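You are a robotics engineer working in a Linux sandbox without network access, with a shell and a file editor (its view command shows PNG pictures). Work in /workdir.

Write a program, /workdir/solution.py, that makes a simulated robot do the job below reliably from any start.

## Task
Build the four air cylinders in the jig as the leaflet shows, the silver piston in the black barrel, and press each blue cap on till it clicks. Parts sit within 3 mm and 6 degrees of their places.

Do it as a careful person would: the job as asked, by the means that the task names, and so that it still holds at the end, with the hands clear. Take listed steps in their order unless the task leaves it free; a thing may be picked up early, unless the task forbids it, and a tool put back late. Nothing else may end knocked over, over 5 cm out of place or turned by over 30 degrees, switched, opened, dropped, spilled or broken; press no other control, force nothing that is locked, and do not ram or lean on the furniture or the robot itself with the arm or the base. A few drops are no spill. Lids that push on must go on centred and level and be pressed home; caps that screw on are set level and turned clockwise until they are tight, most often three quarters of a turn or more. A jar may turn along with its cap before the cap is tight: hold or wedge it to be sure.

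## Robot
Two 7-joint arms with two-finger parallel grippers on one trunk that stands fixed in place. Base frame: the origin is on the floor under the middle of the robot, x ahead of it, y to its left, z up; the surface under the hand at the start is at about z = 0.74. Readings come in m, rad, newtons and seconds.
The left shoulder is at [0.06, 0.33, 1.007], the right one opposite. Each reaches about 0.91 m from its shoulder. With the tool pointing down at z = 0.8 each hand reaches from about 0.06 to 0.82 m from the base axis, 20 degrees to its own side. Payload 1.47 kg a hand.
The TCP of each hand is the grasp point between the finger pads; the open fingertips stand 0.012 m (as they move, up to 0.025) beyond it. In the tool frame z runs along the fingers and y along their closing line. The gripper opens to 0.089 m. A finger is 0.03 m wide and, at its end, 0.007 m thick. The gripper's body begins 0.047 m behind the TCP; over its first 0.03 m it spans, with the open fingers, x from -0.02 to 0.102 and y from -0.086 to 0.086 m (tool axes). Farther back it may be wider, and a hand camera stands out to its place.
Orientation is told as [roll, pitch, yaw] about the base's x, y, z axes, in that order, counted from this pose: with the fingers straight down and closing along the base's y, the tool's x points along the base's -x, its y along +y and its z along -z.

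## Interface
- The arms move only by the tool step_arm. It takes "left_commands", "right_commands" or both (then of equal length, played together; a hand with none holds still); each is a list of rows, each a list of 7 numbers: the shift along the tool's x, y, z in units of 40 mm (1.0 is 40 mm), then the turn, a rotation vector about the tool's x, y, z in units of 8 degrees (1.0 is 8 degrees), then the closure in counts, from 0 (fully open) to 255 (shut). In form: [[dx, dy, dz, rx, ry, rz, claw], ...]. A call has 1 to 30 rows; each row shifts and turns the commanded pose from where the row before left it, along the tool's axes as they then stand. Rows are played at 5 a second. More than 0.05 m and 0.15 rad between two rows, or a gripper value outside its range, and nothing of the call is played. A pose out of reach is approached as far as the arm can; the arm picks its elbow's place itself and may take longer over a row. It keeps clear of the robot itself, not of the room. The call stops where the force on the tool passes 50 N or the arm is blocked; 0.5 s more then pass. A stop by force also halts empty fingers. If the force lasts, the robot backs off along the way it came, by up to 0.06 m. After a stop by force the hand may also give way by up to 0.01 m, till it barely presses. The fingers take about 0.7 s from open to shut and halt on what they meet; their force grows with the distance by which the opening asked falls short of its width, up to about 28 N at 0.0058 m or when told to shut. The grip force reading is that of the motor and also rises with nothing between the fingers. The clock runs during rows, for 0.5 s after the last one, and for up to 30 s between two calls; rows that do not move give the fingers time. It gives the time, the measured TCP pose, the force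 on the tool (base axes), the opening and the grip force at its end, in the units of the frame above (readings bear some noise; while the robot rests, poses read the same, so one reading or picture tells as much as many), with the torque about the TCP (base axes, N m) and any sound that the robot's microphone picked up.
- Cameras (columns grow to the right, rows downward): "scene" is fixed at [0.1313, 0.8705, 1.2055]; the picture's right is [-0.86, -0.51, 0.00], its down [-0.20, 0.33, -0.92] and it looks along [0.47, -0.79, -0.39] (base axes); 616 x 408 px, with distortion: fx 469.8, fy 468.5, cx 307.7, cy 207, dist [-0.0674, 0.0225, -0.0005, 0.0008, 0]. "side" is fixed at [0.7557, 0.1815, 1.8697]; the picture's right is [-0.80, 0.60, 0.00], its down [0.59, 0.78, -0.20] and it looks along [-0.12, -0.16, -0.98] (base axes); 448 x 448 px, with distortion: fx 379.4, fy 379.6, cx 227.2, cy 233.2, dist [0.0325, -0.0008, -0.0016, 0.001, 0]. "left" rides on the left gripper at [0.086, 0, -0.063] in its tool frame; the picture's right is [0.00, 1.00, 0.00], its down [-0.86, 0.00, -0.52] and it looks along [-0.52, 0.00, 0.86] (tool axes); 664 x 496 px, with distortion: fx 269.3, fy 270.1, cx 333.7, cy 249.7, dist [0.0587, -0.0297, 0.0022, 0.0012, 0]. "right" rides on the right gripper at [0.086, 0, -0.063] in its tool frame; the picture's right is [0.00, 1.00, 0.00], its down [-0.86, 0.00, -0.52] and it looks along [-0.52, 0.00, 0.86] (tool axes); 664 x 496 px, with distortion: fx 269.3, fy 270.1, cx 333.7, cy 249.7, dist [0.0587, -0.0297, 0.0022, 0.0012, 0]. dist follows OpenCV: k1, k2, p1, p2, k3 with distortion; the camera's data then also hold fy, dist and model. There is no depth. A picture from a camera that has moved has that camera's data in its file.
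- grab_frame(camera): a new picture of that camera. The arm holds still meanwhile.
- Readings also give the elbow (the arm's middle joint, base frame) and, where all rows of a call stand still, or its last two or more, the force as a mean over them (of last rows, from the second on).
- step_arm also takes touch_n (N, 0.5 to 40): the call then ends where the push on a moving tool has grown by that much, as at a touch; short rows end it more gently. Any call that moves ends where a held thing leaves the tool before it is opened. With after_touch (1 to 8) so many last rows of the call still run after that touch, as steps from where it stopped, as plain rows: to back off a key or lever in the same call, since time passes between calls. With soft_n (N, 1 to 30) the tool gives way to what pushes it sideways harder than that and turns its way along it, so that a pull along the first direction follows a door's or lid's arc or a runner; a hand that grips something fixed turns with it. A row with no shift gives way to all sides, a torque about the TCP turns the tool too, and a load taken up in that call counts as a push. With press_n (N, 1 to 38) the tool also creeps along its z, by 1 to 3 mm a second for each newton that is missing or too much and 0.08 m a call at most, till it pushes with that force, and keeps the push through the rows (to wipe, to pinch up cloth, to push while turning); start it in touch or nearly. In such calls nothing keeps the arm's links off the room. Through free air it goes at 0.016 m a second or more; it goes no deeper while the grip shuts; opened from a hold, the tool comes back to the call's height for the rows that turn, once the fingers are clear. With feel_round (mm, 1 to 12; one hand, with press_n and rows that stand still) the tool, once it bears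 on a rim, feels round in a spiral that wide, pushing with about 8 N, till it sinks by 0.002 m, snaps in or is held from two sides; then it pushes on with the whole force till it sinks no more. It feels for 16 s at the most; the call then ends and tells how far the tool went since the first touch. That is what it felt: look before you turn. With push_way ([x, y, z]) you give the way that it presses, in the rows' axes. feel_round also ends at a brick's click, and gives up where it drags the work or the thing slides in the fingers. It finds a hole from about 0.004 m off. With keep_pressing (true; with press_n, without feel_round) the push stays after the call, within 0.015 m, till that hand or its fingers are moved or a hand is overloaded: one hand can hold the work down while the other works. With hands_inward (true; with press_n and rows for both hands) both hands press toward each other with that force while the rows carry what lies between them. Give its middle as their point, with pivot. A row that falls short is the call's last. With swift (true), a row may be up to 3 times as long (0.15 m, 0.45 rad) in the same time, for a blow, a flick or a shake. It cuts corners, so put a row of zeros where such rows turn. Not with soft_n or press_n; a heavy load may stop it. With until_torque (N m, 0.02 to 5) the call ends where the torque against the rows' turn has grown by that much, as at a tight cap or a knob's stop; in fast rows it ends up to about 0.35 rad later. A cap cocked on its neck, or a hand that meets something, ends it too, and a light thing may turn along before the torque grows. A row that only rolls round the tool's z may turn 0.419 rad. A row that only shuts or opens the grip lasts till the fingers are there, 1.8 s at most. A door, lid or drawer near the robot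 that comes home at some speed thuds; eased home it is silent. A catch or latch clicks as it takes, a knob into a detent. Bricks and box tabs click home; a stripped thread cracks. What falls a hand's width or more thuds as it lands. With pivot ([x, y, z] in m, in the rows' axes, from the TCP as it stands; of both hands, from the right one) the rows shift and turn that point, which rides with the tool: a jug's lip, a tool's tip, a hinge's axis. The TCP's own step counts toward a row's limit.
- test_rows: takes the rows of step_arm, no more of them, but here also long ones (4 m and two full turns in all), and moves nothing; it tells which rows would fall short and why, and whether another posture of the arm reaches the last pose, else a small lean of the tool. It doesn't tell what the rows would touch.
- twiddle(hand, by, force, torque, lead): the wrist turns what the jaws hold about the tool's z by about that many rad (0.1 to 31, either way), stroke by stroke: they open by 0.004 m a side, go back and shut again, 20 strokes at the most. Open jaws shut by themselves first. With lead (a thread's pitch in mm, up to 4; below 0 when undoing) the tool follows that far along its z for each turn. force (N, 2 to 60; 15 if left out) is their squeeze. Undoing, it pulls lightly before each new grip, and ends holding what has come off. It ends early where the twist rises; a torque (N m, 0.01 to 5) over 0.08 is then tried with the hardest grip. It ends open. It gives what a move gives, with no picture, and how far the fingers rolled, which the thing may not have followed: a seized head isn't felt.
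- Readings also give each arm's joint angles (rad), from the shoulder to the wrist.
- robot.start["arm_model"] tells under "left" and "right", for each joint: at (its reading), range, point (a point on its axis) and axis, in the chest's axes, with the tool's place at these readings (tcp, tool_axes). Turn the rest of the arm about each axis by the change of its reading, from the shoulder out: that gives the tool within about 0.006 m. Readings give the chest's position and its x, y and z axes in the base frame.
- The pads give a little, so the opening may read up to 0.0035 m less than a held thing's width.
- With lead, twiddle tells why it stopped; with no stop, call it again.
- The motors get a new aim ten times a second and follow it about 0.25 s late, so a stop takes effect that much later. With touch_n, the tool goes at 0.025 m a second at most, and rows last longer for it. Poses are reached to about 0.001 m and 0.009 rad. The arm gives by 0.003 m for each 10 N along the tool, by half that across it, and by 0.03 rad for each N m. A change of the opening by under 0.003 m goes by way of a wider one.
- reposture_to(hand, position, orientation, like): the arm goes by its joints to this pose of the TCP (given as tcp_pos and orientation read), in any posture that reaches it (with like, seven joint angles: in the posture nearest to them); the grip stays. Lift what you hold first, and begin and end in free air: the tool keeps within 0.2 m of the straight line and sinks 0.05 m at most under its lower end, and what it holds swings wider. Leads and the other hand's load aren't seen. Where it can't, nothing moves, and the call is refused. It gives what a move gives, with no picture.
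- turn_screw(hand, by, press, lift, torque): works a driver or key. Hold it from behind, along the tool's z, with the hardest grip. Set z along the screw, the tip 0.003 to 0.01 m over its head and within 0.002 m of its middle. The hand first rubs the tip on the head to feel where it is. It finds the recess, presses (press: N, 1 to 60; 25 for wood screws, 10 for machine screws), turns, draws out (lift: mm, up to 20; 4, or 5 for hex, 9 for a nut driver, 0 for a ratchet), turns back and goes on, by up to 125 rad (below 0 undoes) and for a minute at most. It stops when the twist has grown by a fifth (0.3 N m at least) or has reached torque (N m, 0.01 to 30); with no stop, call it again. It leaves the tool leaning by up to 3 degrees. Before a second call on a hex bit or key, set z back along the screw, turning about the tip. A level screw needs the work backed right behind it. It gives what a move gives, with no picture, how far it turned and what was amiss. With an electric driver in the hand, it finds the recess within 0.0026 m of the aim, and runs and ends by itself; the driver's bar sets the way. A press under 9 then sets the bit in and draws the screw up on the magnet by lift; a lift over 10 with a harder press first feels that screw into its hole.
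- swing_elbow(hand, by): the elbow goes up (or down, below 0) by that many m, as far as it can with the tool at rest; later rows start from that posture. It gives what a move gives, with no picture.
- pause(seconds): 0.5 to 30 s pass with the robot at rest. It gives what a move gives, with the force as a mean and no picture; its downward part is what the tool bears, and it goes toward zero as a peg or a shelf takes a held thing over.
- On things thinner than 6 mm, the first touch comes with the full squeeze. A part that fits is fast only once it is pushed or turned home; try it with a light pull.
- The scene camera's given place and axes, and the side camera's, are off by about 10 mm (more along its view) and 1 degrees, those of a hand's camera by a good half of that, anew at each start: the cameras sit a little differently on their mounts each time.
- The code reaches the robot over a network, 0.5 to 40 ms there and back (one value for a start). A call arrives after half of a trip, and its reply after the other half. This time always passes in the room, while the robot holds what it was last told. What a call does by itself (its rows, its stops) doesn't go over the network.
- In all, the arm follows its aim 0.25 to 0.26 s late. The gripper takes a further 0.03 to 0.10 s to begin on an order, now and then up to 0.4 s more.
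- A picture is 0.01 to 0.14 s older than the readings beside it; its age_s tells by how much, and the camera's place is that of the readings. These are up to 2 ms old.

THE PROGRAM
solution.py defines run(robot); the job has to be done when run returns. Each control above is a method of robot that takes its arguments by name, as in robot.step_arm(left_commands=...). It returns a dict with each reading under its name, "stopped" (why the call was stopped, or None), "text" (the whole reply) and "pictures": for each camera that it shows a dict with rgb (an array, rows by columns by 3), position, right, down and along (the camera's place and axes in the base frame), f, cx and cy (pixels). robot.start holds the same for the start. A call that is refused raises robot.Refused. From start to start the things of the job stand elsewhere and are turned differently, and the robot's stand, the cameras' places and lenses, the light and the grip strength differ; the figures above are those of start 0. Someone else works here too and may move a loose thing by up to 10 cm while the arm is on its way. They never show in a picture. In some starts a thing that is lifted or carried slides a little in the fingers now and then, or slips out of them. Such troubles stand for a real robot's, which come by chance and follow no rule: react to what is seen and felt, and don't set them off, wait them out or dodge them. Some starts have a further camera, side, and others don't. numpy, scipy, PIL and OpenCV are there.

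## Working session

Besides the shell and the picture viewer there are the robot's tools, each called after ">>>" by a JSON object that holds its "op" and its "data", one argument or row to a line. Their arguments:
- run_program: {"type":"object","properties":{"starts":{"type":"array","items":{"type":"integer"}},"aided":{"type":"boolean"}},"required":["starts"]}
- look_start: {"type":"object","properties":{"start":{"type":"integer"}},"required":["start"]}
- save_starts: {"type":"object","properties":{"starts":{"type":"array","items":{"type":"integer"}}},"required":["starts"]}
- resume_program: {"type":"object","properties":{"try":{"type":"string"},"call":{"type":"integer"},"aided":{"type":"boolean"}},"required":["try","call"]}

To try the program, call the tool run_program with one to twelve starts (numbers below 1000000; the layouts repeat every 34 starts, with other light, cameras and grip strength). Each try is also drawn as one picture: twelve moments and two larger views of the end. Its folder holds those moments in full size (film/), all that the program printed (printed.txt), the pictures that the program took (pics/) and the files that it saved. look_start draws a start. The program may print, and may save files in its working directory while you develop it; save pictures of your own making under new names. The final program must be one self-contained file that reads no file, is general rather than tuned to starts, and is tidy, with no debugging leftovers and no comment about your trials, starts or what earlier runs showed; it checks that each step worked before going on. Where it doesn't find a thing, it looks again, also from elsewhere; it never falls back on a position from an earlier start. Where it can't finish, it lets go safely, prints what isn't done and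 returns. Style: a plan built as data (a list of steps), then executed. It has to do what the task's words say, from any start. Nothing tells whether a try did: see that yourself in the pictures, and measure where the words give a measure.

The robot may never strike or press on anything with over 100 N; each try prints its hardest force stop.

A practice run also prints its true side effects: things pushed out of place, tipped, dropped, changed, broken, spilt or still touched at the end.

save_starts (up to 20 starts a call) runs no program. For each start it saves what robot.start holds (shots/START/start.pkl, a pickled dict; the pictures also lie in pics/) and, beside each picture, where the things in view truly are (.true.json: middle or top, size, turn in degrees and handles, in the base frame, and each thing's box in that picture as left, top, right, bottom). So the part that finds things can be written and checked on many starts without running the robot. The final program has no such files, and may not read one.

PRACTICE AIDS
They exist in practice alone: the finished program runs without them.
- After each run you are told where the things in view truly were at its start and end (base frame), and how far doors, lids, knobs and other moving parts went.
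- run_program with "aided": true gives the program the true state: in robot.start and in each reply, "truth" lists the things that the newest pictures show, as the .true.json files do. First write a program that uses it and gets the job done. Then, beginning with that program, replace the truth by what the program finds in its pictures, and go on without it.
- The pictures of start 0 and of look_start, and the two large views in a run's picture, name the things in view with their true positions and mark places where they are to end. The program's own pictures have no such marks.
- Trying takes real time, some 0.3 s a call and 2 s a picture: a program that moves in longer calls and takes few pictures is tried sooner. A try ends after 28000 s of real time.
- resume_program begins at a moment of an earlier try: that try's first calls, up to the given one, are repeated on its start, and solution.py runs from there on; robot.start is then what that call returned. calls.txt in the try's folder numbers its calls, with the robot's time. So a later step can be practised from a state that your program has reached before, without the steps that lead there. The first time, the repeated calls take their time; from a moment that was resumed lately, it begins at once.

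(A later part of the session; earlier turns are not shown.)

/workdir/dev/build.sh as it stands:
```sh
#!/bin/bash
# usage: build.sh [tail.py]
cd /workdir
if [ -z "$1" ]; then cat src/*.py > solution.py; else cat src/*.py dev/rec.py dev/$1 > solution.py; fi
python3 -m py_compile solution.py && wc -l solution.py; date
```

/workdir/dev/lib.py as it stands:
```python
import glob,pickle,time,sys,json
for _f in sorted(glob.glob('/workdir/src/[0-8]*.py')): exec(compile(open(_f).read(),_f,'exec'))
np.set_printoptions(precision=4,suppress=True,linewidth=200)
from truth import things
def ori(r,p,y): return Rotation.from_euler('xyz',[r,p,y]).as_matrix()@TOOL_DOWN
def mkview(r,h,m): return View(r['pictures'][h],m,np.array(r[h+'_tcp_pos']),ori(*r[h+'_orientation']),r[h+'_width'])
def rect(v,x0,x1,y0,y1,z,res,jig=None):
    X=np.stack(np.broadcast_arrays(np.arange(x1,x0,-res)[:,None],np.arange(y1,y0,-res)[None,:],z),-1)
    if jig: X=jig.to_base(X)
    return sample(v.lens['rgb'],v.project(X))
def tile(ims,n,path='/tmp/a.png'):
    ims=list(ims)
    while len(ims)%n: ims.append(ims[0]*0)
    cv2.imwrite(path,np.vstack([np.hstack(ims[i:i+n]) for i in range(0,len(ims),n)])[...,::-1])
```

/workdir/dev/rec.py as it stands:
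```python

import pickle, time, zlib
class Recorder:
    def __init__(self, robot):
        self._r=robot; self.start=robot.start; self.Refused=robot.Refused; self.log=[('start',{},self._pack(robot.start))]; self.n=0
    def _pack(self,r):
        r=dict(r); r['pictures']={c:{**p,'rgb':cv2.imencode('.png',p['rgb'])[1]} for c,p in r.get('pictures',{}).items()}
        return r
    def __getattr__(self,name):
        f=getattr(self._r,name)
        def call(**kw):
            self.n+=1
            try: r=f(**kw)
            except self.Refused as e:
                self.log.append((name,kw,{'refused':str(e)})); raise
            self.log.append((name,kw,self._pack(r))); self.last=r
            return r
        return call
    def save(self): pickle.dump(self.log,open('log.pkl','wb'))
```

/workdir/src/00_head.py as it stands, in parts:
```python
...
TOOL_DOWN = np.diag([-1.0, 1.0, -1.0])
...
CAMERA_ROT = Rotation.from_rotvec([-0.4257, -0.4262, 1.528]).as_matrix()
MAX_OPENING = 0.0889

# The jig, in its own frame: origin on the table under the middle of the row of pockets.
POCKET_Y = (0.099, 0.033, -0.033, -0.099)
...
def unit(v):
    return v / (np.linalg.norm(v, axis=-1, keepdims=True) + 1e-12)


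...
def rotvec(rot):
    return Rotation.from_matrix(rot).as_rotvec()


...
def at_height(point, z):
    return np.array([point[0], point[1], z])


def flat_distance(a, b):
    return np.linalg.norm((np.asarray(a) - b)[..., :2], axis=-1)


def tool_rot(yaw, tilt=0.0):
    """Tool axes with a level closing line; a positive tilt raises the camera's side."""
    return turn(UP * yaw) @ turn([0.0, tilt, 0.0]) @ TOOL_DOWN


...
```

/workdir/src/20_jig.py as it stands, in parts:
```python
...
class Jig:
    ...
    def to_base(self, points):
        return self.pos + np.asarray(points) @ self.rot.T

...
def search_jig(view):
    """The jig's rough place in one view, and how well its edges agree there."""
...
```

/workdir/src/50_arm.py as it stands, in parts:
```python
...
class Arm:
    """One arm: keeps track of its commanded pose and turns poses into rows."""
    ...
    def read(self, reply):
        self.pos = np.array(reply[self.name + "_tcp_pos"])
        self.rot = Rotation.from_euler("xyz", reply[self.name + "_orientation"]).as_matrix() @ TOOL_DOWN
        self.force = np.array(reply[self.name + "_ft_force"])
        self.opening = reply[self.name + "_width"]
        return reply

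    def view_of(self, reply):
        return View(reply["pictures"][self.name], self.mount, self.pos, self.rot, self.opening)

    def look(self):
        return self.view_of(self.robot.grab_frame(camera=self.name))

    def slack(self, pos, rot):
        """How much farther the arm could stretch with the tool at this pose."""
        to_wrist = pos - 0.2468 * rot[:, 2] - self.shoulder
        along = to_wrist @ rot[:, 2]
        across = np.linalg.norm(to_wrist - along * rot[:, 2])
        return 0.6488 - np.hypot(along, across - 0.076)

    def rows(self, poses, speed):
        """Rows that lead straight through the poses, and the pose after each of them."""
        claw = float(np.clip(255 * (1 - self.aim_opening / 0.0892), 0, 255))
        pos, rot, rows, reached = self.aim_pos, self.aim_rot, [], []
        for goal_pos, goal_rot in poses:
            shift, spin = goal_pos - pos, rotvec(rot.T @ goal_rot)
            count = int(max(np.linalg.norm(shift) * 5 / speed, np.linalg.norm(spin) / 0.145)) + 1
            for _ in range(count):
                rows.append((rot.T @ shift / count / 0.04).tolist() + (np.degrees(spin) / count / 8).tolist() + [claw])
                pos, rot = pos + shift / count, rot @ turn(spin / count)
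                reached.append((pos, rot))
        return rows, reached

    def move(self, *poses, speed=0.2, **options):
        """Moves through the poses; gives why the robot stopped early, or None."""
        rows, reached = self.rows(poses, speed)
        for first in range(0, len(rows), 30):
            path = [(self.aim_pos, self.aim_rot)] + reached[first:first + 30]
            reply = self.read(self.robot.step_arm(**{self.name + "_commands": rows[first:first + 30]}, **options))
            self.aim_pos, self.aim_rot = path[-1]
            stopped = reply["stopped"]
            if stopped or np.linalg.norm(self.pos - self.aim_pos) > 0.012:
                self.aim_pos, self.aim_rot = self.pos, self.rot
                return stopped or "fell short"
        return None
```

```bash
cd /workdir; cut -c1-250 $(ls -d runs/* | tail -1)/printed.txt | head -32
```

```text
right [ 0.42 -0.52  0.98] None [2.4 2.1 0.8] [0.97, -0.745, -1.161, 2.178, -0.691, 1.375, -2.452]
left [0.4   0.452 0.95 ] None [ 2.1 -0.8 -1.9] [1.063, -0.984, -1.1, 2.367, -0.846, 1.44, -2.759]
left [0.55  0.452 0.95 ] None [-1.5 -0.2 -0.8] [1.662, -0.841, -1.525, 1.878, -0.857, 1.401, -2.791]
left [0.73  0.452 0.93 ] None [ 0.3 -0.4 -1.2] [2.234, -1.047, -1.843, 1.279, -1.044, 1.299, -2.859]
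left [0.71  0.182 0.93 ] None [-1.9  0.7 -0.2] [2.576, -0.958, -1.859, 1.442, -1.094, 1.234, -2.363]
left [0.55  0.182 0.95 ] None [-1.6 -0.5 -2.1] [2.229, -0.815, -1.567, 1.854, -0.834, 1.381, -2.274]
left [0.57  0.082 0.84 ] None [-0.  -0.3 -2.7] [2.646, -0.977, -1.873, 1.731, -0.995, 1.232, -2.101]
left [0.57  0.102 0.86 ] None [-0.  -0.4 -0.7] [2.723, -0.716, -1.995, 1.852, -1.059, 1.173, -1.185]
left [0.57  0.122 0.87 ] None [-0.3 -0.8 -0.3] [2.597, -0.714, -1.993, 1.806, -0.73, 1.117, -0.581]
left [0.4   0.182 0.95 ] None [-0.7 -0.   0. ] [1.815, -0.939, -1.112, 2.346, -0.824, 1.41, -2.03]
left [0.646 0.213 0.815] None [-0.1  0.1 -1.2] [2.475, -1.112, -1.876, 1.592, -1.1, 1.286, -2.354]
left [0.646 0.213 0.815] None [-0.3  0.2  1.1] [2.513, -1.014, -1.981, 1.6, -0.984, 1.208, -1.201]
left [0.505 0.163 0.815] None [ 0.3  0.7 -0.4] [2.25, -0.986, -1.71, 2.121, -1.112, 1.171, -2.047]
left [0.505 0.163 0.815] None [-0.1  0.4  0.3] [2.29, -0.806, -1.81, 2.136, -0.96, 1.031, -0.929]
left [0.41  0.369 0.815] None [ 1.  -0.2  0.5] [1.367, -1.033, -1.461, 2.548, -1.166, 1.189, -2.416]
left [0.41  0.369 0.815] None [0.3 0.4 0.3] [1.333, -0.834, -1.466, 2.567, -1.042, 1.023, -1.299]
left [0.657 0.375 0.815] None [-0.9 -1.   1.5] [2.192, -1.147, -1.834, 1.587, -1.138, 1.323, -2.615]
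left [0.657 0.375 0.815] None [-0.4  0.8  0.4] [2.227, -1.054, -1.939, 1.59, -1.03, 1.241, -1.457]
left [0.647 0.288 0.815] None [ 0.4 -0.1  1.5] [2.309, -1.152, -1.812, 1.623, -1.148, 1.328, -2.456]
left [0.647 0.288 0.815] None [0.6 0.  1.5] [2.347, -1.03, -1.937, 1.641, -1.023, 1.22, -1.299]
left [0.727 0.185 0.815] None [-0.3 -0.3  0.5] [2.81, -1.276, -1.913, 1.044, -1.141, 1.438, -2.51]
left [0.727 0.185 0.815] None [-0.3 -0.7  0.2] [2.827, -1.237, -1.99, 1.047, -1.066, 1.4, -1.326]
left [0.712 0.188 0.95 ] None [-0.6 -0.3  0.2] [2.847, -1.068, -1.894, 0.939, -0.983, 1.628, -1.367]
left [0.42 0.52 0.98] None [ 1.3  1.  -1.5] [1.168, -1.103, -1.145, 2.145, -0.955, 1.634, -2.246]
right [ 0.4   -0.348  0.95 ] None [ 0.5 -2.   0.2] [1.121, -0.836, -0.977, 2.45, -0.684, 1.312, -2.599]
right [ 0.55  -0.348  0.95 ] None [ 0.1 -0.6  0.2] [1.803, -0.585, -1.609, 1.95, -0.623, 1.241, -2.724]
right [ 0.73  -0.348  0.93 ] None [-2.8 -0.5 -1.4] [2.402, -0.88, -2.025, 1.379, -0.869, 1.182, -2.731]
right [ 0.71  -0.078  0.93 ] None [-1.4 -0.7 -0.8] [2.925, -0.911, -2.1, 1.255, -0.953, 1.204, -2.314]
right [ 0.55  -0.078  0.95 ] None [-2.  -1.2 -1.3] [2.604, -0.675, -1.827, 1.71, -0.681, 1.3, -2.222]
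right [0.57  0.022 0.84 ] None [0.4 0.5 1.5] [3.035, -0.948, -2.089, 1.468, -0.846, 1.223, -2.082]
right [0.57  0.002 0.86 ] None [-0.1 -0.2  0.7] [3.06, -0.871, -2.059, 1.56, -1.096, 1.333, -1.107]
right [ 0.57  -0.018  0.87 ] None [ 0.6 -0.   0.1] [2.902, -0.857, -2.039, 1.562, -0.798, 1.23, -0.431]
```

```bash
cd /workdir/dev; ls ../runs/005_start0/film; cat >> lib.py <<'E'
def load(run):
    d=sorted(glob.glob(f'/workdir/runs/{run:03d}_*'))[0]
    L=pickle.load(open(d+'/log.pkl','rb'))
    for n,kw,r in L:
        for p in r.get('pictures',{}).values(): p['rgb']=cv2.imdecode(p['rgb'],1)
    return L,int(d.split('start')[1].split('_')[0])
E
python3 - <<'E'
from lib import *
L,_=load(5)
for i,(n,kw,r) in enumerate(L):
    if 'right_commands' in kw: print(i,r['clock'],r['right_tcp_pos'],r['right_elbow'],(r['stopped'] or '')[30:70])
for i,(n,kw,r) in enumerate(L[:20]):
    if 'left_commands' in kw: print(i,r['clock'],r['left_tcp_pos'],r['left_elbow'])
tile([cv2.imread(f'../shots/{i}/pics/000_side.png')[...,::-1] for i in (0,1,2,3,21,20)],3)
E
```

```text
00_0s.png
01_13s.png
02_19s.png
03_33s.png
04_44s.png
05_50s.png
06_61s.png
07_68s.png
08_80s.png
09_93s.png
10_99s.png
11_110s.png
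1 6.8 [0.4224, -0.5179, 0.9808] [-0.0066, -0.5079, 1.2347] 
46 67.8 [0.4005, -0.35, 0.9502] [0.0167, -0.5276, 1.2275] 
48 69.6 [0.5501, -0.3486, 0.9502] [0.1488, -0.4775, 1.2503] 
50 71.5 [0.7272, -0.3485, 0.9286] [0.2693, -0.4568, 1.1754] 
52 73.7 [0.7086, -0.0787, 0.9292] [0.3124, -0.3373, 1.1654] 
54 75.5 [0.548, -0.0792, 0.9487] [0.2531, -0.3845, 1.2254] 
56 77.4 [0.5704, 0.0225, 0.8415] [0.3194, -0.3118, 1.1588] 
58 79.6 [0.5699, 0.0018, 0.8607] [0.3031, -0.3026, 1.1796] 
60 82.0 [0.5706, -0.018, 0.8701] [0.3007, -0.3387, 1.181] 
62 85.5 [0.3987, -0.0779, 0.9517] [0.2351, -0.4711, 1.2034] 
64 87.9 [0.4578, -0.266, 0.8542] [0.1617, -0.5736, 1.1453]  the arm was blocked (forearm on somethi
66 88.9 [0.4586, -0.2662, 0.853] [0.1637, -0.5751, 1.1478]  the arm was blocked (forearm on somethi
68 90.4 [0.4148, -0.1968, 0.8168] [0.1975, -0.5522, 1.148] 
70 93.2 [0.4151, -0.1952, 0.8151] [0.1864, -0.5222, 1.1927] 
72 96.1 [0.6759, -0.3308, 0.815] [0.2853, -0.4992, 1.0947] 
74 98.9 [0.6765, -0.3307, 0.8149] [0.2869, -0.4925, 1.1179] 
76 101.8 [0.6959, -0.4127, 0.8146] [0.2839, -0.5128, 1.087] 
78 104.6 [0.6978, -0.412, 0.8154] [0.2819, -0.5029, 1.1013] 
80 106.2 [0.6974, -0.4108, 0.9486] [0.2807, -0.4744, 1.1457] 
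81 107.5 [0.6093, -0.4406, 0.9584] [0.1935, -0.5356, 1.1785]  the arm was blocked; the commanded pose
2 8.9 [0.4021, 0.4512, 0.9481] [-0.0118, 0.5569, 1.1868]
4 10.8 [0.5485, 0.4518, 0.9492] [0.1327, 0.5401, 1.2056]
6 13.3 [0.7303, 0.4516, 0.9288] [0.264, 0.5071, 1.1423]
8 15.7 [0.7081, 0.1827, 0.9298] [0.295, 0.421, 1.1648]
10 17.5 [0.5484, 0.1815, 0.9479] [0.2314, 0.468, 1.2066]
12 19.3 [0.57, 0.0817, 0.8373] [0.305, 0.4064, 1.1586]
14 21.6 [0.57, 0.1016, 0.8593] [0.2689, 0.3708, 1.2139]
16 24.0 [0.5697, 0.1212, 0.8697] [0.2634, 0.3969, 1.2153]
18 27.4 [0.3993, 0.182, 0.95] [0.1601, 0.5353, 1.1965]
```

View /workdir/runs/005_start0/film.png

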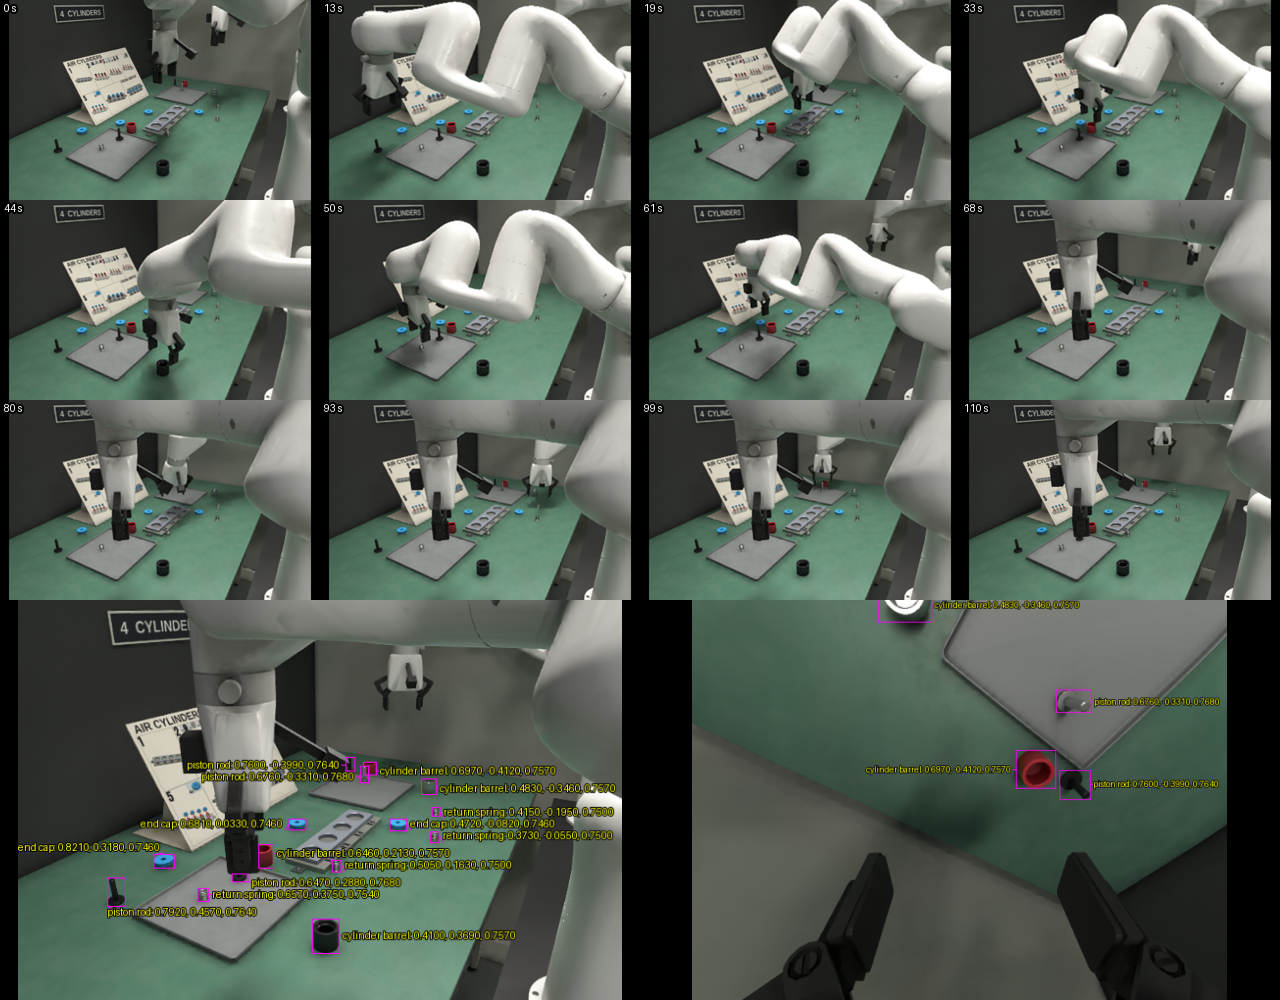

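View /tmp/a.png

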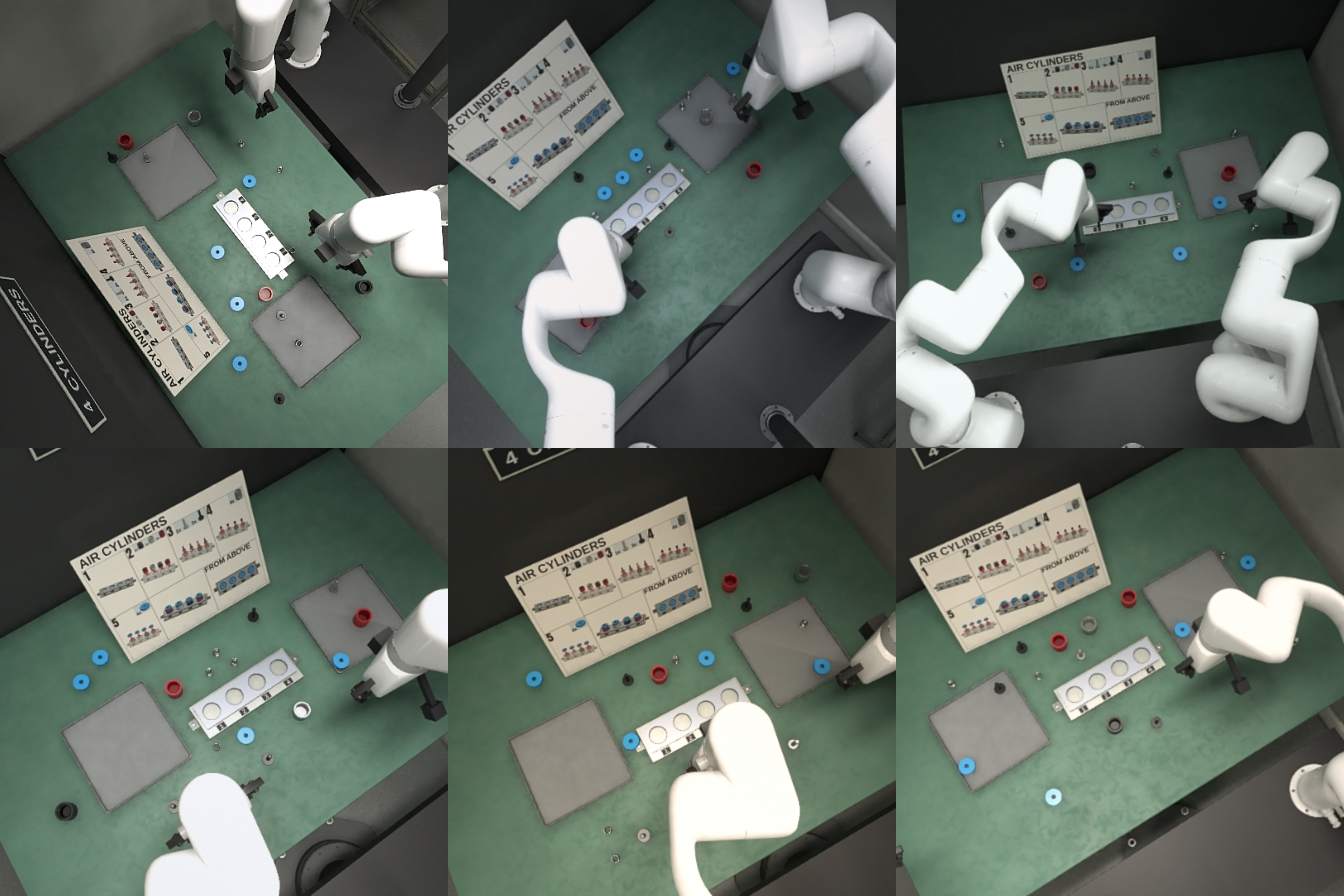

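```bash
cd /workdir/src; python3 - <<'E'
s=open('50_arm.py').read()
a=s.index("    def rows(self"); b=s.index("    def move(self")
s=s[:a]+'''    def bearing(self, pos):
        return np.arctan2(pos[1] - self.shoulder[1], pos[0] - self.shoulder[0])

    def twist(self, pos, yaw):
        """The last joint's angle with the elbow up; it ends where the camera faces the shoulder."""
        return self.side * (yaw - self.bearing(pos)) % (2 * np.pi) - np.pi

    def angles(self, pos, rot):
        """Roll, tilt and yaw of a pose, the yaw counted so that it never crosses the joint's end."""
        roll, tilt, yaw = Rotation.from_matrix(rot @ TOOL_DOWN).as_euler("xyz")
        return np.array([roll, tilt, self.bearing(pos) + self.side * (self.twist(pos, yaw) + np.pi)])

    def elbow_up(self, pos, yaw):
        """Goes by the joints to a pose with the tool straight down and the elbow on top."""
        across, rise = flat_distance(pos, self.shoulder) - WRIST_OFFSET, pos[2] + HAND_LENGTH - self.shoulder[2]
        span = min(np.hypot(across, rise), UPPER_ARM + FOREARM - 0.001)
        raised = np.arctan2(rise, across) + np.arccos((UPPER_ARM ** 2 + span ** 2 - FOREARM ** 2) / (2 * UPPER_ARM * span))
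        bent = np.arccos((span ** 2 - UPPER_ARM ** 2 - FOREARM ** 2) / (2 * UPPER_ARM * FOREARM))
        shoulder, elbow = np.pi / 2 - raised - 0.177, bent + 0.4
        like = [-self.side * self.bearing(pos), shoulder, 0, elbow, 0, np.pi - shoulder - elbow, self.twist(pos, yaw)]
        self.read(self.robot.reposture_to(hand=self.name, position=pos.tolist(), orientation=[0, 0, float(yaw)],
                                          like=[float(angle) for angle in like]))
        self.aim_pos, self.aim_rot = pos, tool_rot(yaw)

    def rows(self, poses, speed):
        """Rows that lead straight through the poses, and the pose after each of them."""
        claw = float(np.clip(255 * (1 - self.aim_opening / 0.0892), 0, 255))
        path = [(self.aim_pos, self.aim_rot)]
        for goal in poses:
            start, first = path[-1][0], self.angles(*path[-1])
            shift, spin = goal[0] - start, self.angles(*goal) - first
            count = int(max(np.linalg.norm(shift) * 5 / speed, np.linalg.norm(spin) / 0.135)) + 1
            for share in np.arange(1, count + 1) / count:
                path.append((start + share * shift, Rotation.from_euler("xyz", first + share * spin).as_matrix() @ TOOL_DOWN))
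        rows = [(rot.T @ (to_pos - pos) / 0.04).tolist() + (np.degrees(rotvec(rot.T @ to_rot)) / 8).tolist() + [claw]
                for (pos, rot), (to_pos, to_rot) in zip(path, path[1:])]
        return rows, path[1:]

'''+s[b:]
s=s.replace("0.2468","HAND_LENGTH").replace("0.6488","UPPER_ARM + FOREARM").replace("across - 0.076","across - WRIST_OFFSET")
open('50_arm.py','w').write(s)
s=open('00_head.py').read()
s=s.replace("MAX_OPENING = 0.0889\n","MAX_OPENING = 0.0889\nUPPER_ARM, FOREARM, WRIST_OFFSET, HAND_LENGTH = 0.2977, 0.3512, 0.076, 0.2468\n")
open('00_head.py','w').write(s)
E
cd ../dev; cat > tail_collect.py <<'E'
def run(robot):
    robot=Recorder(robot)
    try: collect(robot)
    finally: robot.save(); print(' '*1600)
def collect(robot):
    t0=time.time()
    arms=[Arm(robot,n) for n in ('left','right')]
    sc,jig=max((search_jig(a.view_of(robot.start)) for a in arms),key=lambda x:x[0])
    def go(a,p,R):
        p=np.array(p,float)
        while a.slack(p,R)<.02: p=p-0.005*unit(at_height(p-a.shoulder,0))
        s=a.move((p,R),(p,R),(p,R),speed=.24)
        print(a.name,p.round(3),s,((a.pos-p)*1000).round(1),robot.last[a.name+'_joint angles'],robot.last[a.name+'_elbow'],robot.last['clock'])
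    for a in arms[::-1]:
        a.elbow_up(np.array([.40,jig.pos[1]+.46*a.side,.97]),a.side*np.pi/2); print(a.pos,robot.last['clock'],robot.last[a.name+'_joint angles'],robot.last['stopped'])
    for a in arms:
        s=a.side
        for x,y,z,yaw,tilt in [(.12,.42,.21,2.0,0.1),(.12,.24,.21,2.0,0.1),(.10,.06,.21,1.57,0),(0,.06,.13,2.5,0.25),(0,.07,.12,1.3,-.25),(0,.03,.10,0,0),(-.1,.06,.21,1.2,0),(-.1,.24,.21,1.57,0),(-.13,.44,.21,1.57,0)]:
            go(a,jig.to_base([x,y*s,z]),tool_rot(yaw*s,tilt)); a.look()
    print(time.time()-t0)
E
./build.sh tail_collect.py
```

```text
421 solution.py
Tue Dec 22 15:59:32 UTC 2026
```

>>> {"op": "run_program", "data": {
  "starts": [21,1,12,16]
}}

```text
start 21: the program ran to its end; ended at 52 s after 38 calls; force stops 0; side effects: none; picture: runs/006_start21/film.png
truly, at the start (base frame, m): cylinder barrel middle [0.7, 0.176, 0.757], turned -66.0 degrees; piston rod middle [0.762, -0.115, 0.764], turned 130.0 degrees; return spring middle [0.369, 0.46, 0.75], turned -114.0 degrees; cylinder barrel middle [0.768, -0.289, 0.757], turned 69.0 degrees; piston rod middle [0.382, 0.384, 0.764], turned 38.0 degrees; return spring middle [0.719, 0.12, 0.75], turned 127.0 degrees; cylinder barrel middle [0.465, 0.201, 0.757], turned -12.0 degrees; piston rod middle [0.397, -0.025, 0.764], turned 6.0 degrees; return spring middle [0.431, 0.45, 0.75], turned -51.0 degrees; cylinder barrel middle [0.836, -0.106, 0.757], turned -29.0 degrees; piston rod middle [0.73, 0.251, 0.764], turned 99.0 degrees; return spring middle [0.646, -0.215, 0.754], turned 107.0 degrees; end cap middle [0.585, 0.313, 0.749], turned 5.0 degrees; end cap middle [0.684, 0.049, 0.746], turned 8.0 degrees; end cap middle [0.843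, 0.456, 0.746], turned 67.0 degrees; end cap middle [0.527, -0.191, 0.75], turned -148.0 degrees
truly, at the end (base frame, m): cylinder barrel middle [0.7, 0.176, 0.757], turned -66.0 degrees; piston rod middle [0.762, -0.115, 0.764], turned 130.0 degrees; return spring middle [0.369, 0.46, 0.75], turned -114.0 degrees; cylinder barrel middle [0.768, -0.289, 0.757], turned 69.0 degrees; piston rod middle [0.382, 0.384, 0.764], turned 38.0 degrees; return spring middle [0.719, 0.12, 0.75], turned 127.0 degrees; cylinder barrel middle [0.465, 0.201, 0.757], turned -12.0 degrees; piston rod middle [0.397, -0.025, 0.764], turned 6.0 degrees; return spring middle [0.431, 0.45, 0.75], turned -51.0 degrees; cylinder barrel middle [0.836, -0.106, 0.757], turned -29.0 degrees; piston rod middle [0.73, 0.251, 0.764], turned 99.0 degrees; return spring middle [0.646, -0.215, 0.754], turned 107.0 degrees; end cap middle [0.585, 0.313, 0.749], turned 5.0 degrees; end cap middle [0.684, 0.049, 0.746], turned 8.0 degrees; end cap middle [0.843, 0.456, 0.746], turned 67.0 degrees; end cap middle [0.527, -0.191, 0.75], turned -148.0 degrees
5 -2.1] [0.527, 0.785, 0.134, 0.962, -0.094, 1.396, -0.935] [0.2657, -0.201, 1.1797] 36.7
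right [0.568 0.086 0.87 ] None [ 0.1 -1.9 -1.2] [0.702, 0.553, -0.017, 1.651, -0.005, 0.688, 0.049] [0.2115, -0.2028, 1.2304] 39.3
right [0.568 0.076 0.86 ] None [-0.1 -0.1  0.2] [0.677, 0.848, 0.126, 1.096, -0.319, 1.333, -0.981] [0.252, -0.1669, 1.1636] 42.5
right [0.568 0.116 0.84 ] None [-0.2 -0.9  0.1] [0.473, 0.894, 0.414, 1.145, -0.346, 1.164, -2.255] [0.2824, -0.1938, 1.1536] 45.5
right [0.468 0.086 0.95 ] None [-1.3 -0.2  0.1] [0.548, 0.403, 0.302, 1.58, -0.126, 1.176, -1.065] [0.1895, -0.2323, 1.2559] 48.4
right [ 0.468 -0.094  0.95 ] None [ 0.9 -1.1 -1. ] [0.339, 0.024, 0.183, 2.068, -0.005, 1.047, -1.045] [0.114, -0.3027, 1.2996] 50.2
right [ 0.438 -0.294  0.95 ] None [-0.3  1.6 -1. ] [0.154, -0.283, -0.052, 2.386, -0.016, 1.035, -1.459] [0.0288, -0.3404, 1.3035] 52.3
77.73844480514526

start 1: the program ran to its end; ended at 57 s after 38 calls; force stops 0; side effects: none; picture: runs/006_start1/film.png
truly, at the start (base frame, m): cylinder barrel middle [0.431, 0.183, 0.761], turned 109.0 degrees; piston rod middle [0.647, -0.325, 0.764], turned -68.0 degrees; return spring middle [0.631, -0.23, 0.75], turned 142.0 degrees; cylinder barrel middle [0.632, -0.462, 0.761], turned 163.0 degrees; piston rod middle [0.457, -0.147, 0.764], turned -85.0 degrees; return spring middle [0.707, -0.436, 0.754], turned 108.0 degrees; cylinder barrel middle [0.447, 0.118, 0.761], turned -7.0 degrees; piston rod middle [0.617, -0.559, 0.768], turned 136.0 degrees; return spring middle [0.639, -0.025, 0.75], turned 103.0 degrees; cylinder barrel middle [0.418, -0.446, 0.757], turned 171.0 degrees; piston rod middle [0.759, -0.065, 0.764], turned 11.0 degrees; return spring middle [0.721, -0.475, 0.754], turned -61.0 degrees; end cap middle [0.668, -0.157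, 0.746], turned 91.0 degrees; end cap middle [0.691, -0.234, 0.746], turned -161.0 degrees; end cap middle [0.67, -0.088, 0.746], turned 121.0 degrees; end cap middle [0.69, -0.635, 0.746], turned -46.0 degrees
truly, at the end (base frame, m): cylinder barrel middle [0.431, 0.183, 0.761], turned 109.0 degrees; piston rod middle [0.647, -0.325, 0.764], turned -68.0 degrees; return spring middle [0.631, -0.23, 0.75], turned 142.0 degrees; cylinder barrel middle [0.632, -0.462, 0.761], turned 163.0 degrees; piston rod middle [0.457, -0.147, 0.764], turned -85.0 degrees; return spring middle [0.707, -0.436, 0.754], turned 108.0 degrees; cylinder barrel middle [0.447, 0.118, 0.761], turned -7.0 degrees; piston rod middle [0.617, -0.559, 0.768], turned 136.0 degrees; return spring middle [0.639, -0.025, 0.75], turned 103.0 degrees; cylinder barrel middle [0.418, -0.446, 0.757], turned 171.0 degrees; piston rod middle [0.759, -0.065, 0.764], turned 11.0 degrees; return spring middle [0.721, -0.475, 0.754], turned -61.0 degrees; end cap middle [0.668, -0.157, 0.746], turned 91.0 degrees; end cap middle [0.691, -0.234, 0.746], turned -161.0 degrees; end cap middle [0.67, -0.088, 0.746], turned 121.0 degrees; end cap middle [0.69, -0.635, 0.746], turned -46.0 degrees
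 0.508, 0.234, 1.422, -0.119, 1.222, -1.312] [0.2455, -0.315, 1.2386] 41.6
right [ 0.558 -0.216  0.87 ] None [ 0.3 -0.  -0.1] [0.016, 0.138, 0.185, 2.255, 0.161, 0.531, -0.578] [0.1537, -0.3208, 1.2915] 44.3
right [ 0.558 -0.226  0.86 ] None [-0.6  0.7  0. ] [0.084, 0.274, 0.225, 2.035, -0.401, 0.89, -1.281] [0.1861, -0.3072, 1.2743] 47.3
right [ 0.558 -0.186  0.84 ] None [-0.1  0.4  0.3] [-0.159, 0.354, 0.469, 2.016, -0.216, 0.817, -2.709] [0.2076, -0.3288, 1.2664] 50.3
right [ 0.458 -0.216  0.95 ] None [-1.4 -0.8  0.6] [-0.166, -0.188, 0.422, 2.274, 0.089, 1.038, -1.733] [0.0568, -0.3074, 1.308] 53.1
right [ 0.458 -0.396  0.95 ] None [ 0.3  0.8 -2.7] [-0.349, -0.201, 0.176, 2.311, 0.045, 1.028, -1.775] [0.0588, -0.3192, 1.3025] 54.9
right [ 0.428 -0.596  0.95 ] None [ 0.8  1.4 -1.2] [-0.524, -0.031, -0.098, 2.131, -0.003, 1.042, -2.189] [0.0943, -0.355, 1.3031] 57.0
80.54375123977661

start 12: the program ran to its end; ended at 51 s after 38 calls; force stops 0; side effects: none; picture: runs/006_start12/film.png
truly, at the start (base frame, m): cylinder barrel middle [0.874, 0.297, 0.757], turned 29.0 degrees; piston rod middle [0.685, -0.493, 0.764], turned -124.0 degrees; return spring middle [0.621, 0.2, 0.754], turned 122.0 degrees; cylinder barrel middle [0.584, -0.496, 0.757], turned -79.0 degrees; piston rod middle [0.393, 0.274, 0.764], turned -20.0 degrees; return spring middle [0.4, -0.21, 0.75], turned 83.0 degrees; cylinder barrel middle [0.422, 0.001, 0.757], turned 122.0 degrees; piston rod middle [0.689, -0.217, 0.768], turned -127.0 degrees; return spring middle [0.659, 0.053, 0.75], turned -132.0 degrees; cylinder barrel middle [0.422, -0.34, 0.757], turned -47.0 degrees; piston rod middle [0.679, 0.235, 0.768], turned -145.0 degrees; return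 spring middle [0.735, -0.14, 0.75], turned 29.0 degrees; end cap middle [0.714, 0.102, 0.746], turned -21.0 degrees; end cap middle [0.327, -0.363, 0.746], turned -144.0 degrees; end cap middle [0.661, -0.098, 0.746], turned -143.0 degrees; end cap middle [0.782, -0.452, 0.746], turned -2.0 degrees
truly, at the end (base frame, m): cylinder barrel middle [0.874, 0.297, 0.757], turned 29.0 degrees; piston rod middle [0.685, -0.493, 0.764], turned -124.0 degrees; return spring middle [0.621, 0.2, 0.754], turned 122.0 degrees; cylinder barrel middle [0.584, -0.496, 0.757], turned -79.0 degrees; piston rod middle [0.393, 0.274, 0.764], turned -20.0 degrees; return spring middle [0.4, -0.21, 0.75], turned 83.0 degrees; cylinder barrel middle [0.422, 0.001, 0.757], turned 122.0 degrees; piston rod middle [0.689, -0.217, 0.768], turned -127.0 degrees; return spring middle [0.659, 0.053, 0.75], turned -132.0 degrees; cylinder barrel middle [0.422, -0.34, 0.757], turned -47.0 degrees; piston rod middle [0.679, 0.235, 0.768], turned -145.0 degrees; return spring middle [0.735, -0.14, 0.75], turned 29.0 degrees; end cap middle [0.714, 0.102, 0.746], turned -21.0 degrees; end cap middle [0.327, -0.363, 0.746], turned -144.0 degrees; end cap middle [0.661, -0.098, 0.746], turned -143.0 degrees; end cap middle [0.782, -0.452, 0.746], turned -2.0 degrees
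3, 0.735, 0.223, 1.058, -0.155, 1.367, -1.068] [0.2825, -0.2513, 1.1903] 36.1
right [ 0.562 -0.056  0.87 ] None [-0.4 -1.2  0.7] [0.363, 0.298, 0.131, 2.04, -0.002, 0.557, -0.157] [0.1833, -0.2753, 1.2762] 38.7
right [ 0.562 -0.066  0.86 ] None [ 0.2 -0.  -0.3] [0.377, 0.504, 0.229, 1.684, -0.391, 1.082, -1.051] [0.2283, -0.2485, 1.24] 41.8
right [ 0.562 -0.026  0.84 ] None [ 0.4 -0.  -0.9] [0.099, 0.597, 0.536, 1.688, -0.354, 0.958, -2.375] [0.2558, -0.2832, 1.2247] 44.8
right [ 0.462 -0.056  0.95 ] None [-0.1 -0.  -0.4] [0.129, 0.082, 0.482, 2.007, -0.044, 1.063, -1.307] [0.1233, -0.2973, 1.2957] 47.5
right [ 0.462 -0.236  0.95 ] None [ 1.5  2.4 -2. ] [-0.052, -0.164, 0.272, 2.267, 0.056, 1.035, -1.379] [0.0647, -0.317, 1.3021] 49.4
right [ 0.432 -0.436  0.95 ] None [-1.9  1.7 -0.4] [-0.229, -0.265, -0.042, 2.368, -0.014, 1.037, -1.831] [0.0342, -0.3266, 1.3038] 51.3
77.0521330833435

start 16: the program ran to its end; ended at 57 s after 38 calls; force stops 0; side effects: none; picture: runs/006_start16/film.png
truly, at the start (base frame, m): cylinder barrel middle [0.577, 0.344, 0.761], turned -175.0 degrees; piston rod middle [0.627, -0.005, 0.764], turned 26.0 degrees; return spring middle [0.716, -0.051, 0.75], turned 74.0 degrees; cylinder barrel middle [0.761, -0.37, 0.757], turned 23.0 degrees; piston rod middle [0.608, 0.242, 0.768], turned 97.0 degrees; return spring middle [0.668, -0.551, 0.75], turned 125.0 degrees; cylinder barrel middle [0.384, 0.198, 0.757], turned -119.0 degrees; piston rod middle [0.692, -0.408, 0.768], turned -102.0 degrees; return spring middle [0.834, 0.265, 0.75], turned -142.0 degrees; cylinder barrel middle [0.401, -0.367, 0.757], turned 81.0 degrees; piston rod middle [0.537, 0.42, 0.764], turned -9.0 degrees; return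 spring middle [0.656, -0.129, 0.75], turned -154.0 degrees; end cap middle [0.417, 0.001, 0.746], turned 99.0 degrees; end cap middle [0.443, -0.1, 0.746], turned 85.0 degrees; end cap middle [0.694, 0.041, 0.746], turned -61.0 degrees; end cap middle [0.853, -0.359, 0.746], turned 54.0 degrees
truly, at the end (base frame, m): cylinder barrel middle [0.577, 0.344, 0.761], turned -175.0 degrees; piston rod middle [0.651, -0.075, 0.764], turned 25.0 degrees; return spring middle [0.716, -0.051, 0.75], turned 74.0 degrees; cylinder barrel middle [0.761, -0.37, 0.757], turned 23.0 degrees; piston rod middle [0.608, 0.242, 0.768], turned 97.0 degrees; return spring middle [0.668, -0.551, 0.75], turned 125.0 degrees; cylinder barrel middle [0.384, 0.198, 0.757], turned -119.0 degrees; piston rod middle [0.692, -0.408, 0.768], turned -102.0 degrees; return spring middle [0.834, 0.265, 0.75], turned -142.0 degrees; cylinder barrel middle [0.401, -0.367, 0.757], turned 81.0 degrees; piston rod middle [0.537, 0.42, 0.764], turned -9.0 degrees; return spring middle [0.656, -0.129, 0.75], turned -154.0 degrees; end cap middle [0.417, 0.001, 0.746], turned 99.0 degrees; end cap middle [0.443, -0.1, 0.746], turned 85.0 degrees; end cap middle [0.694, 0.041, 0.746], turned -61.0 degrees; end cap middle [0.853, -0.359, 0.746], turned 54.0 degrees
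.195, 0.67, 0.236, 1.154, -0.155, 1.332, -1.154] [0.2744, -0.2764, 1.2033] 41.6
right [ 0.57  -0.114  0.87 ] None [-0.5 -0.   0.1] [0.229, 0.253, 0.161, 2.103, 0.049, 0.548, -0.298] [0.18, -0.2958, 1.2774] 44.3
right [ 0.57  -0.124  0.86 ] None [-0.1  0.6  0.1] [0.267, 0.428, 0.234, 1.805, -0.405, 1.011, -1.122] [0.2164, -0.2717, 1.251] 47.4
right [ 0.57  -0.084  0.84 ] None [-0.9 -0.6  0.7] [0.017, 0.506, 0.494, 1.805, -0.302, 0.901, -2.491] [0.2421, -0.3028, 1.2419] 50.4
right [ 0.47  -0.114  0.95 ] None [ 0.9  0.2 -1. ] [0.042, 0.003, 0.443, 2.089, -0.003, 1.051, -1.454] [0.109, -0.3051, 1.2978] 53.3
right [ 0.47  -0.294  0.95 ] None [-2.2  3.5 -2.1] [-0.136, -0.183, 0.22, 2.292, 0.051, 1.026, -1.517] [0.0593, -0.3172, 1.3028] 55.1
right [ 0.44  -0.494  0.95 ] None [-0.   2.9 -2.8] [-0.316, -0.168, -0.082, 2.281, -0.01, 1.026, -1.965] [0.0618, -0.3366, 1.3061] 57.1
79.25092005729675
```

```bash
cd /workdir; ls runs; cut -c1-250 runs/006*/printed.txt | head -32; grep -h -c stopped runs/00[6-9]*/printed.txt; tail -qn2 runs/00[6-9]*/printed.txt | cut -c1-20
```

```text
003_start0
004_start0
005_start0
006_start1
006_start12
006_start16
006_start21
[ 0.4002 -0.6162  0.97  ] 11.1 [-0.782, -0.082, 0.079, 2.124, 0.01, 1.1, -2.281] None
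[0.4005 0.304  0.9705] 13.6 [0.089, -0.442, -0.012, 2.457, -0.007, 1.124, -1.492] None
left [0.678 0.264 0.95 ] None [-0.5 -1.7 -0.9] [0.086, 0.494, -0.009, 1.438, 0.098, 1.162, -1.1] [0.244, 0.3159, 1.2404] 16.5
left [0.678 0.084 0.95 ] None [ 1.3 -0.6  2. ] [0.321, 0.668, 0.054, 1.161, 0.038, 1.244, -0.791] [0.273, 0.2542, 1.2065] 18.3
left [ 0.609 -0.061  0.95 ] None [-1.   0.9  0.1] [0.55, 0.801, 0.138, 0.93, -0.103, 1.415, -0.906] [0.2677, 0.1929, 1.1764] 20.1
left [ 0.558 -0.096  0.87 ] None [-0.6  0.8 -0.2] [0.721, 0.546, -0.01, 1.658, -0.017, 0.684, 0.082] [0.2085, 0.1973, 1.2285] 22.7
left [ 0.558 -0.086  0.86 ] None [ 0.1 -0.3  0.1] [0.717, 0.855, 0.098, 1.084, -0.297, 1.346, -0.965] [0.2488, 0.155, 1.1617] 25.8
left [ 0.558 -0.126  0.84 ] None [-0.1  0.5  0.3] [0.494, 0.899, 0.421, 1.134, -0.354, 1.178, -2.231] [0.2801, 0.1874, 1.1529] 28.8
left [ 0.458 -0.096  0.95 ] None [ 1.3 -0.7 -1. ] [0.569, 0.415, 0.309, 1.566, -0.134, 1.18, -1.04] [0.1894, 0.2271, 1.2564] 31.6
left [0.458 0.084 0.95 ] None [ 0.1 -0.2  1.9] [0.358, 0.01, 0.197, 2.075, -0.002, 1.054, -1.016] [0.1094, 0.3012, 1.2977] 33.5
left [0.428 0.284 0.95 ] None [-1.6 -1.9 -0.5] [0.178, -0.319, -0.045, 2.417, -0.016, 1.042, -1.428] [0.0175, 0.3412, 1.3025] 35.6
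right [ 0.678 -0.576  0.95 ] None [-0.2  0.8 -0.9] [-0.445, 0.744, 0.061, 1.031, 0.056, 1.367, -1.552] [0.275, -0.4284, 1.1866] 38.0
right [ 0.678 -0.396  0.95 ] None [ 1.3 -2.1 -0.6] [-0.23, 0.522, 0.119, 1.396, 0.038, 1.197, -1.283] [0.2471, -0.3665, 1.2353] 39.8
right [ 0.658 -0.216  0.95 ] None [ 2.2  0.4 -2.4] [0.012, 0.508, 0.234, 1.422, -0.119, 1.222, -1.312] [0.2455, -0.315, 1.2386] 41.6
right [ 0.558 -0.216  0.87 ] None [ 0.3 -0.  -0.1] [0.016, 0.138, 0.185, 2.255, 0.161, 0.531, -0.578] [0.1537, -0.3208, 1.2915] 44.3
right [ 0.558 -0.226  0.86 ] None [-0.6  0.7  0. ] [0.084, 0.274, 0.225, 2.035, -0.401, 0.89, -1.281] [0.1861, -0.3072, 1.2743] 47.3
right [ 0.558 -0.186  0.84 ] None [-0.1  0.4  0.3] [-0.159, 0.354, 0.469, 2.016, -0.216, 0.817, -2.709] [0.2076, -0.3288, 1.2664] 50.3
right [ 0.458 -0.216  0.95 ] None [-1.4 -0.8  0.6] [-0.166, -0.188, 0.422, 2.274, 0.089, 1.038, -1.733] [0.0568, -0.3074, 1.308] 53.1
right [ 0.458 -0.396  0.95 ] None [ 0.3  0.8 -2.7] [-0.349, -0.201, 0.176, 2.311, 0.045, 1.028, -1.775] [0.0588, -0.3192, 1.3025] 54.9
right [ 0.428 -0.596  0.95 ] None [ 0.8  1.4 -1.2] [-0.524, -0.031, -0.098, 2.131, -0.003, 1.042, -2.189] [0.0943, -0.355, 1.3031] 57.0
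80.54375123977661
                                                                                                                                                                                                                                                          
[ 0.4    -0.4566  0.9705] 7.3 [-0.351, -0.363, -0.003, 2.393, -0.003, 1.11, -1.922] None
[0.3993 0.4644 0.97  ] 9.5 [-0.367, -0.353, -0.01, 2.386, -0.002, 1.11, -1.948] None
left [0.682 0.424 0.95 ] None [ 1.4 -0.2  0.7] [-0.232, 0.553, 0.068, 1.34, 0.065, 1.223, -1.335] [0.2567, 0.3725, 1.2288] 11.6
left [0.682 0.244 0.95 ] None [0.5 0.7 1.5] [0.009, 0.522, 0.133, 1.396, 0.019, 1.175, -1.025] [0.2534, 0.321, 1.2328] 13.4
left [0.662 0.064 0.95 ] None [-0.2  0.1  1. ] [0.283, 0.723, 0.227, 1.068, -0.15, 1.367, -1.087] [0.283, 0.2534, 1.1932] 15.2
left [0.562 0.064 0.87 ] None [-1.1 -0.6 -0.1] [0.349, 0.288, 0.136, 2.056, 0.005, 0.55, -0.175] [0.1826, 0.2762, 1.2736] 17.8
left [0.562 0.074 0.86 ] None [-0.2 -0.7 -0.4] [0.365, 0.489, 0.229, 1.709, -0.393, 1.07, -1.056] [0.2231, 0.2539, 1.2418] 20.8
left [0.562 0.034 0.84 ] None [-0.1  0.4  0.3] [0.087, 0.576, 0.531, 1.712, -0.349, 0.949, -2.384] [0.2536, 0.2844, 1.2261] 23.8
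left [0.462 0.064 0.95 ] None [ 0.2 -0.9 -1.5] [0.115, 0.065, 0.482, 2.028, -0.037, 1.051, -1.33] [0.1226, 0.2984, 1.2942] 26.6
left [0.462 0.244 0.95 ] None [ 2.  -0.3 -1.5] [-0.066, -0.173, 0.265, 2.276, 0.054, 1.031, -1.407] [0.0613, 0.3158, 1.3052] 28.3
0
0
0
0
80.54375123977661
                    
77.0521330833435
                    
79.25092005729675
                    
77.73844480514526
                    
```

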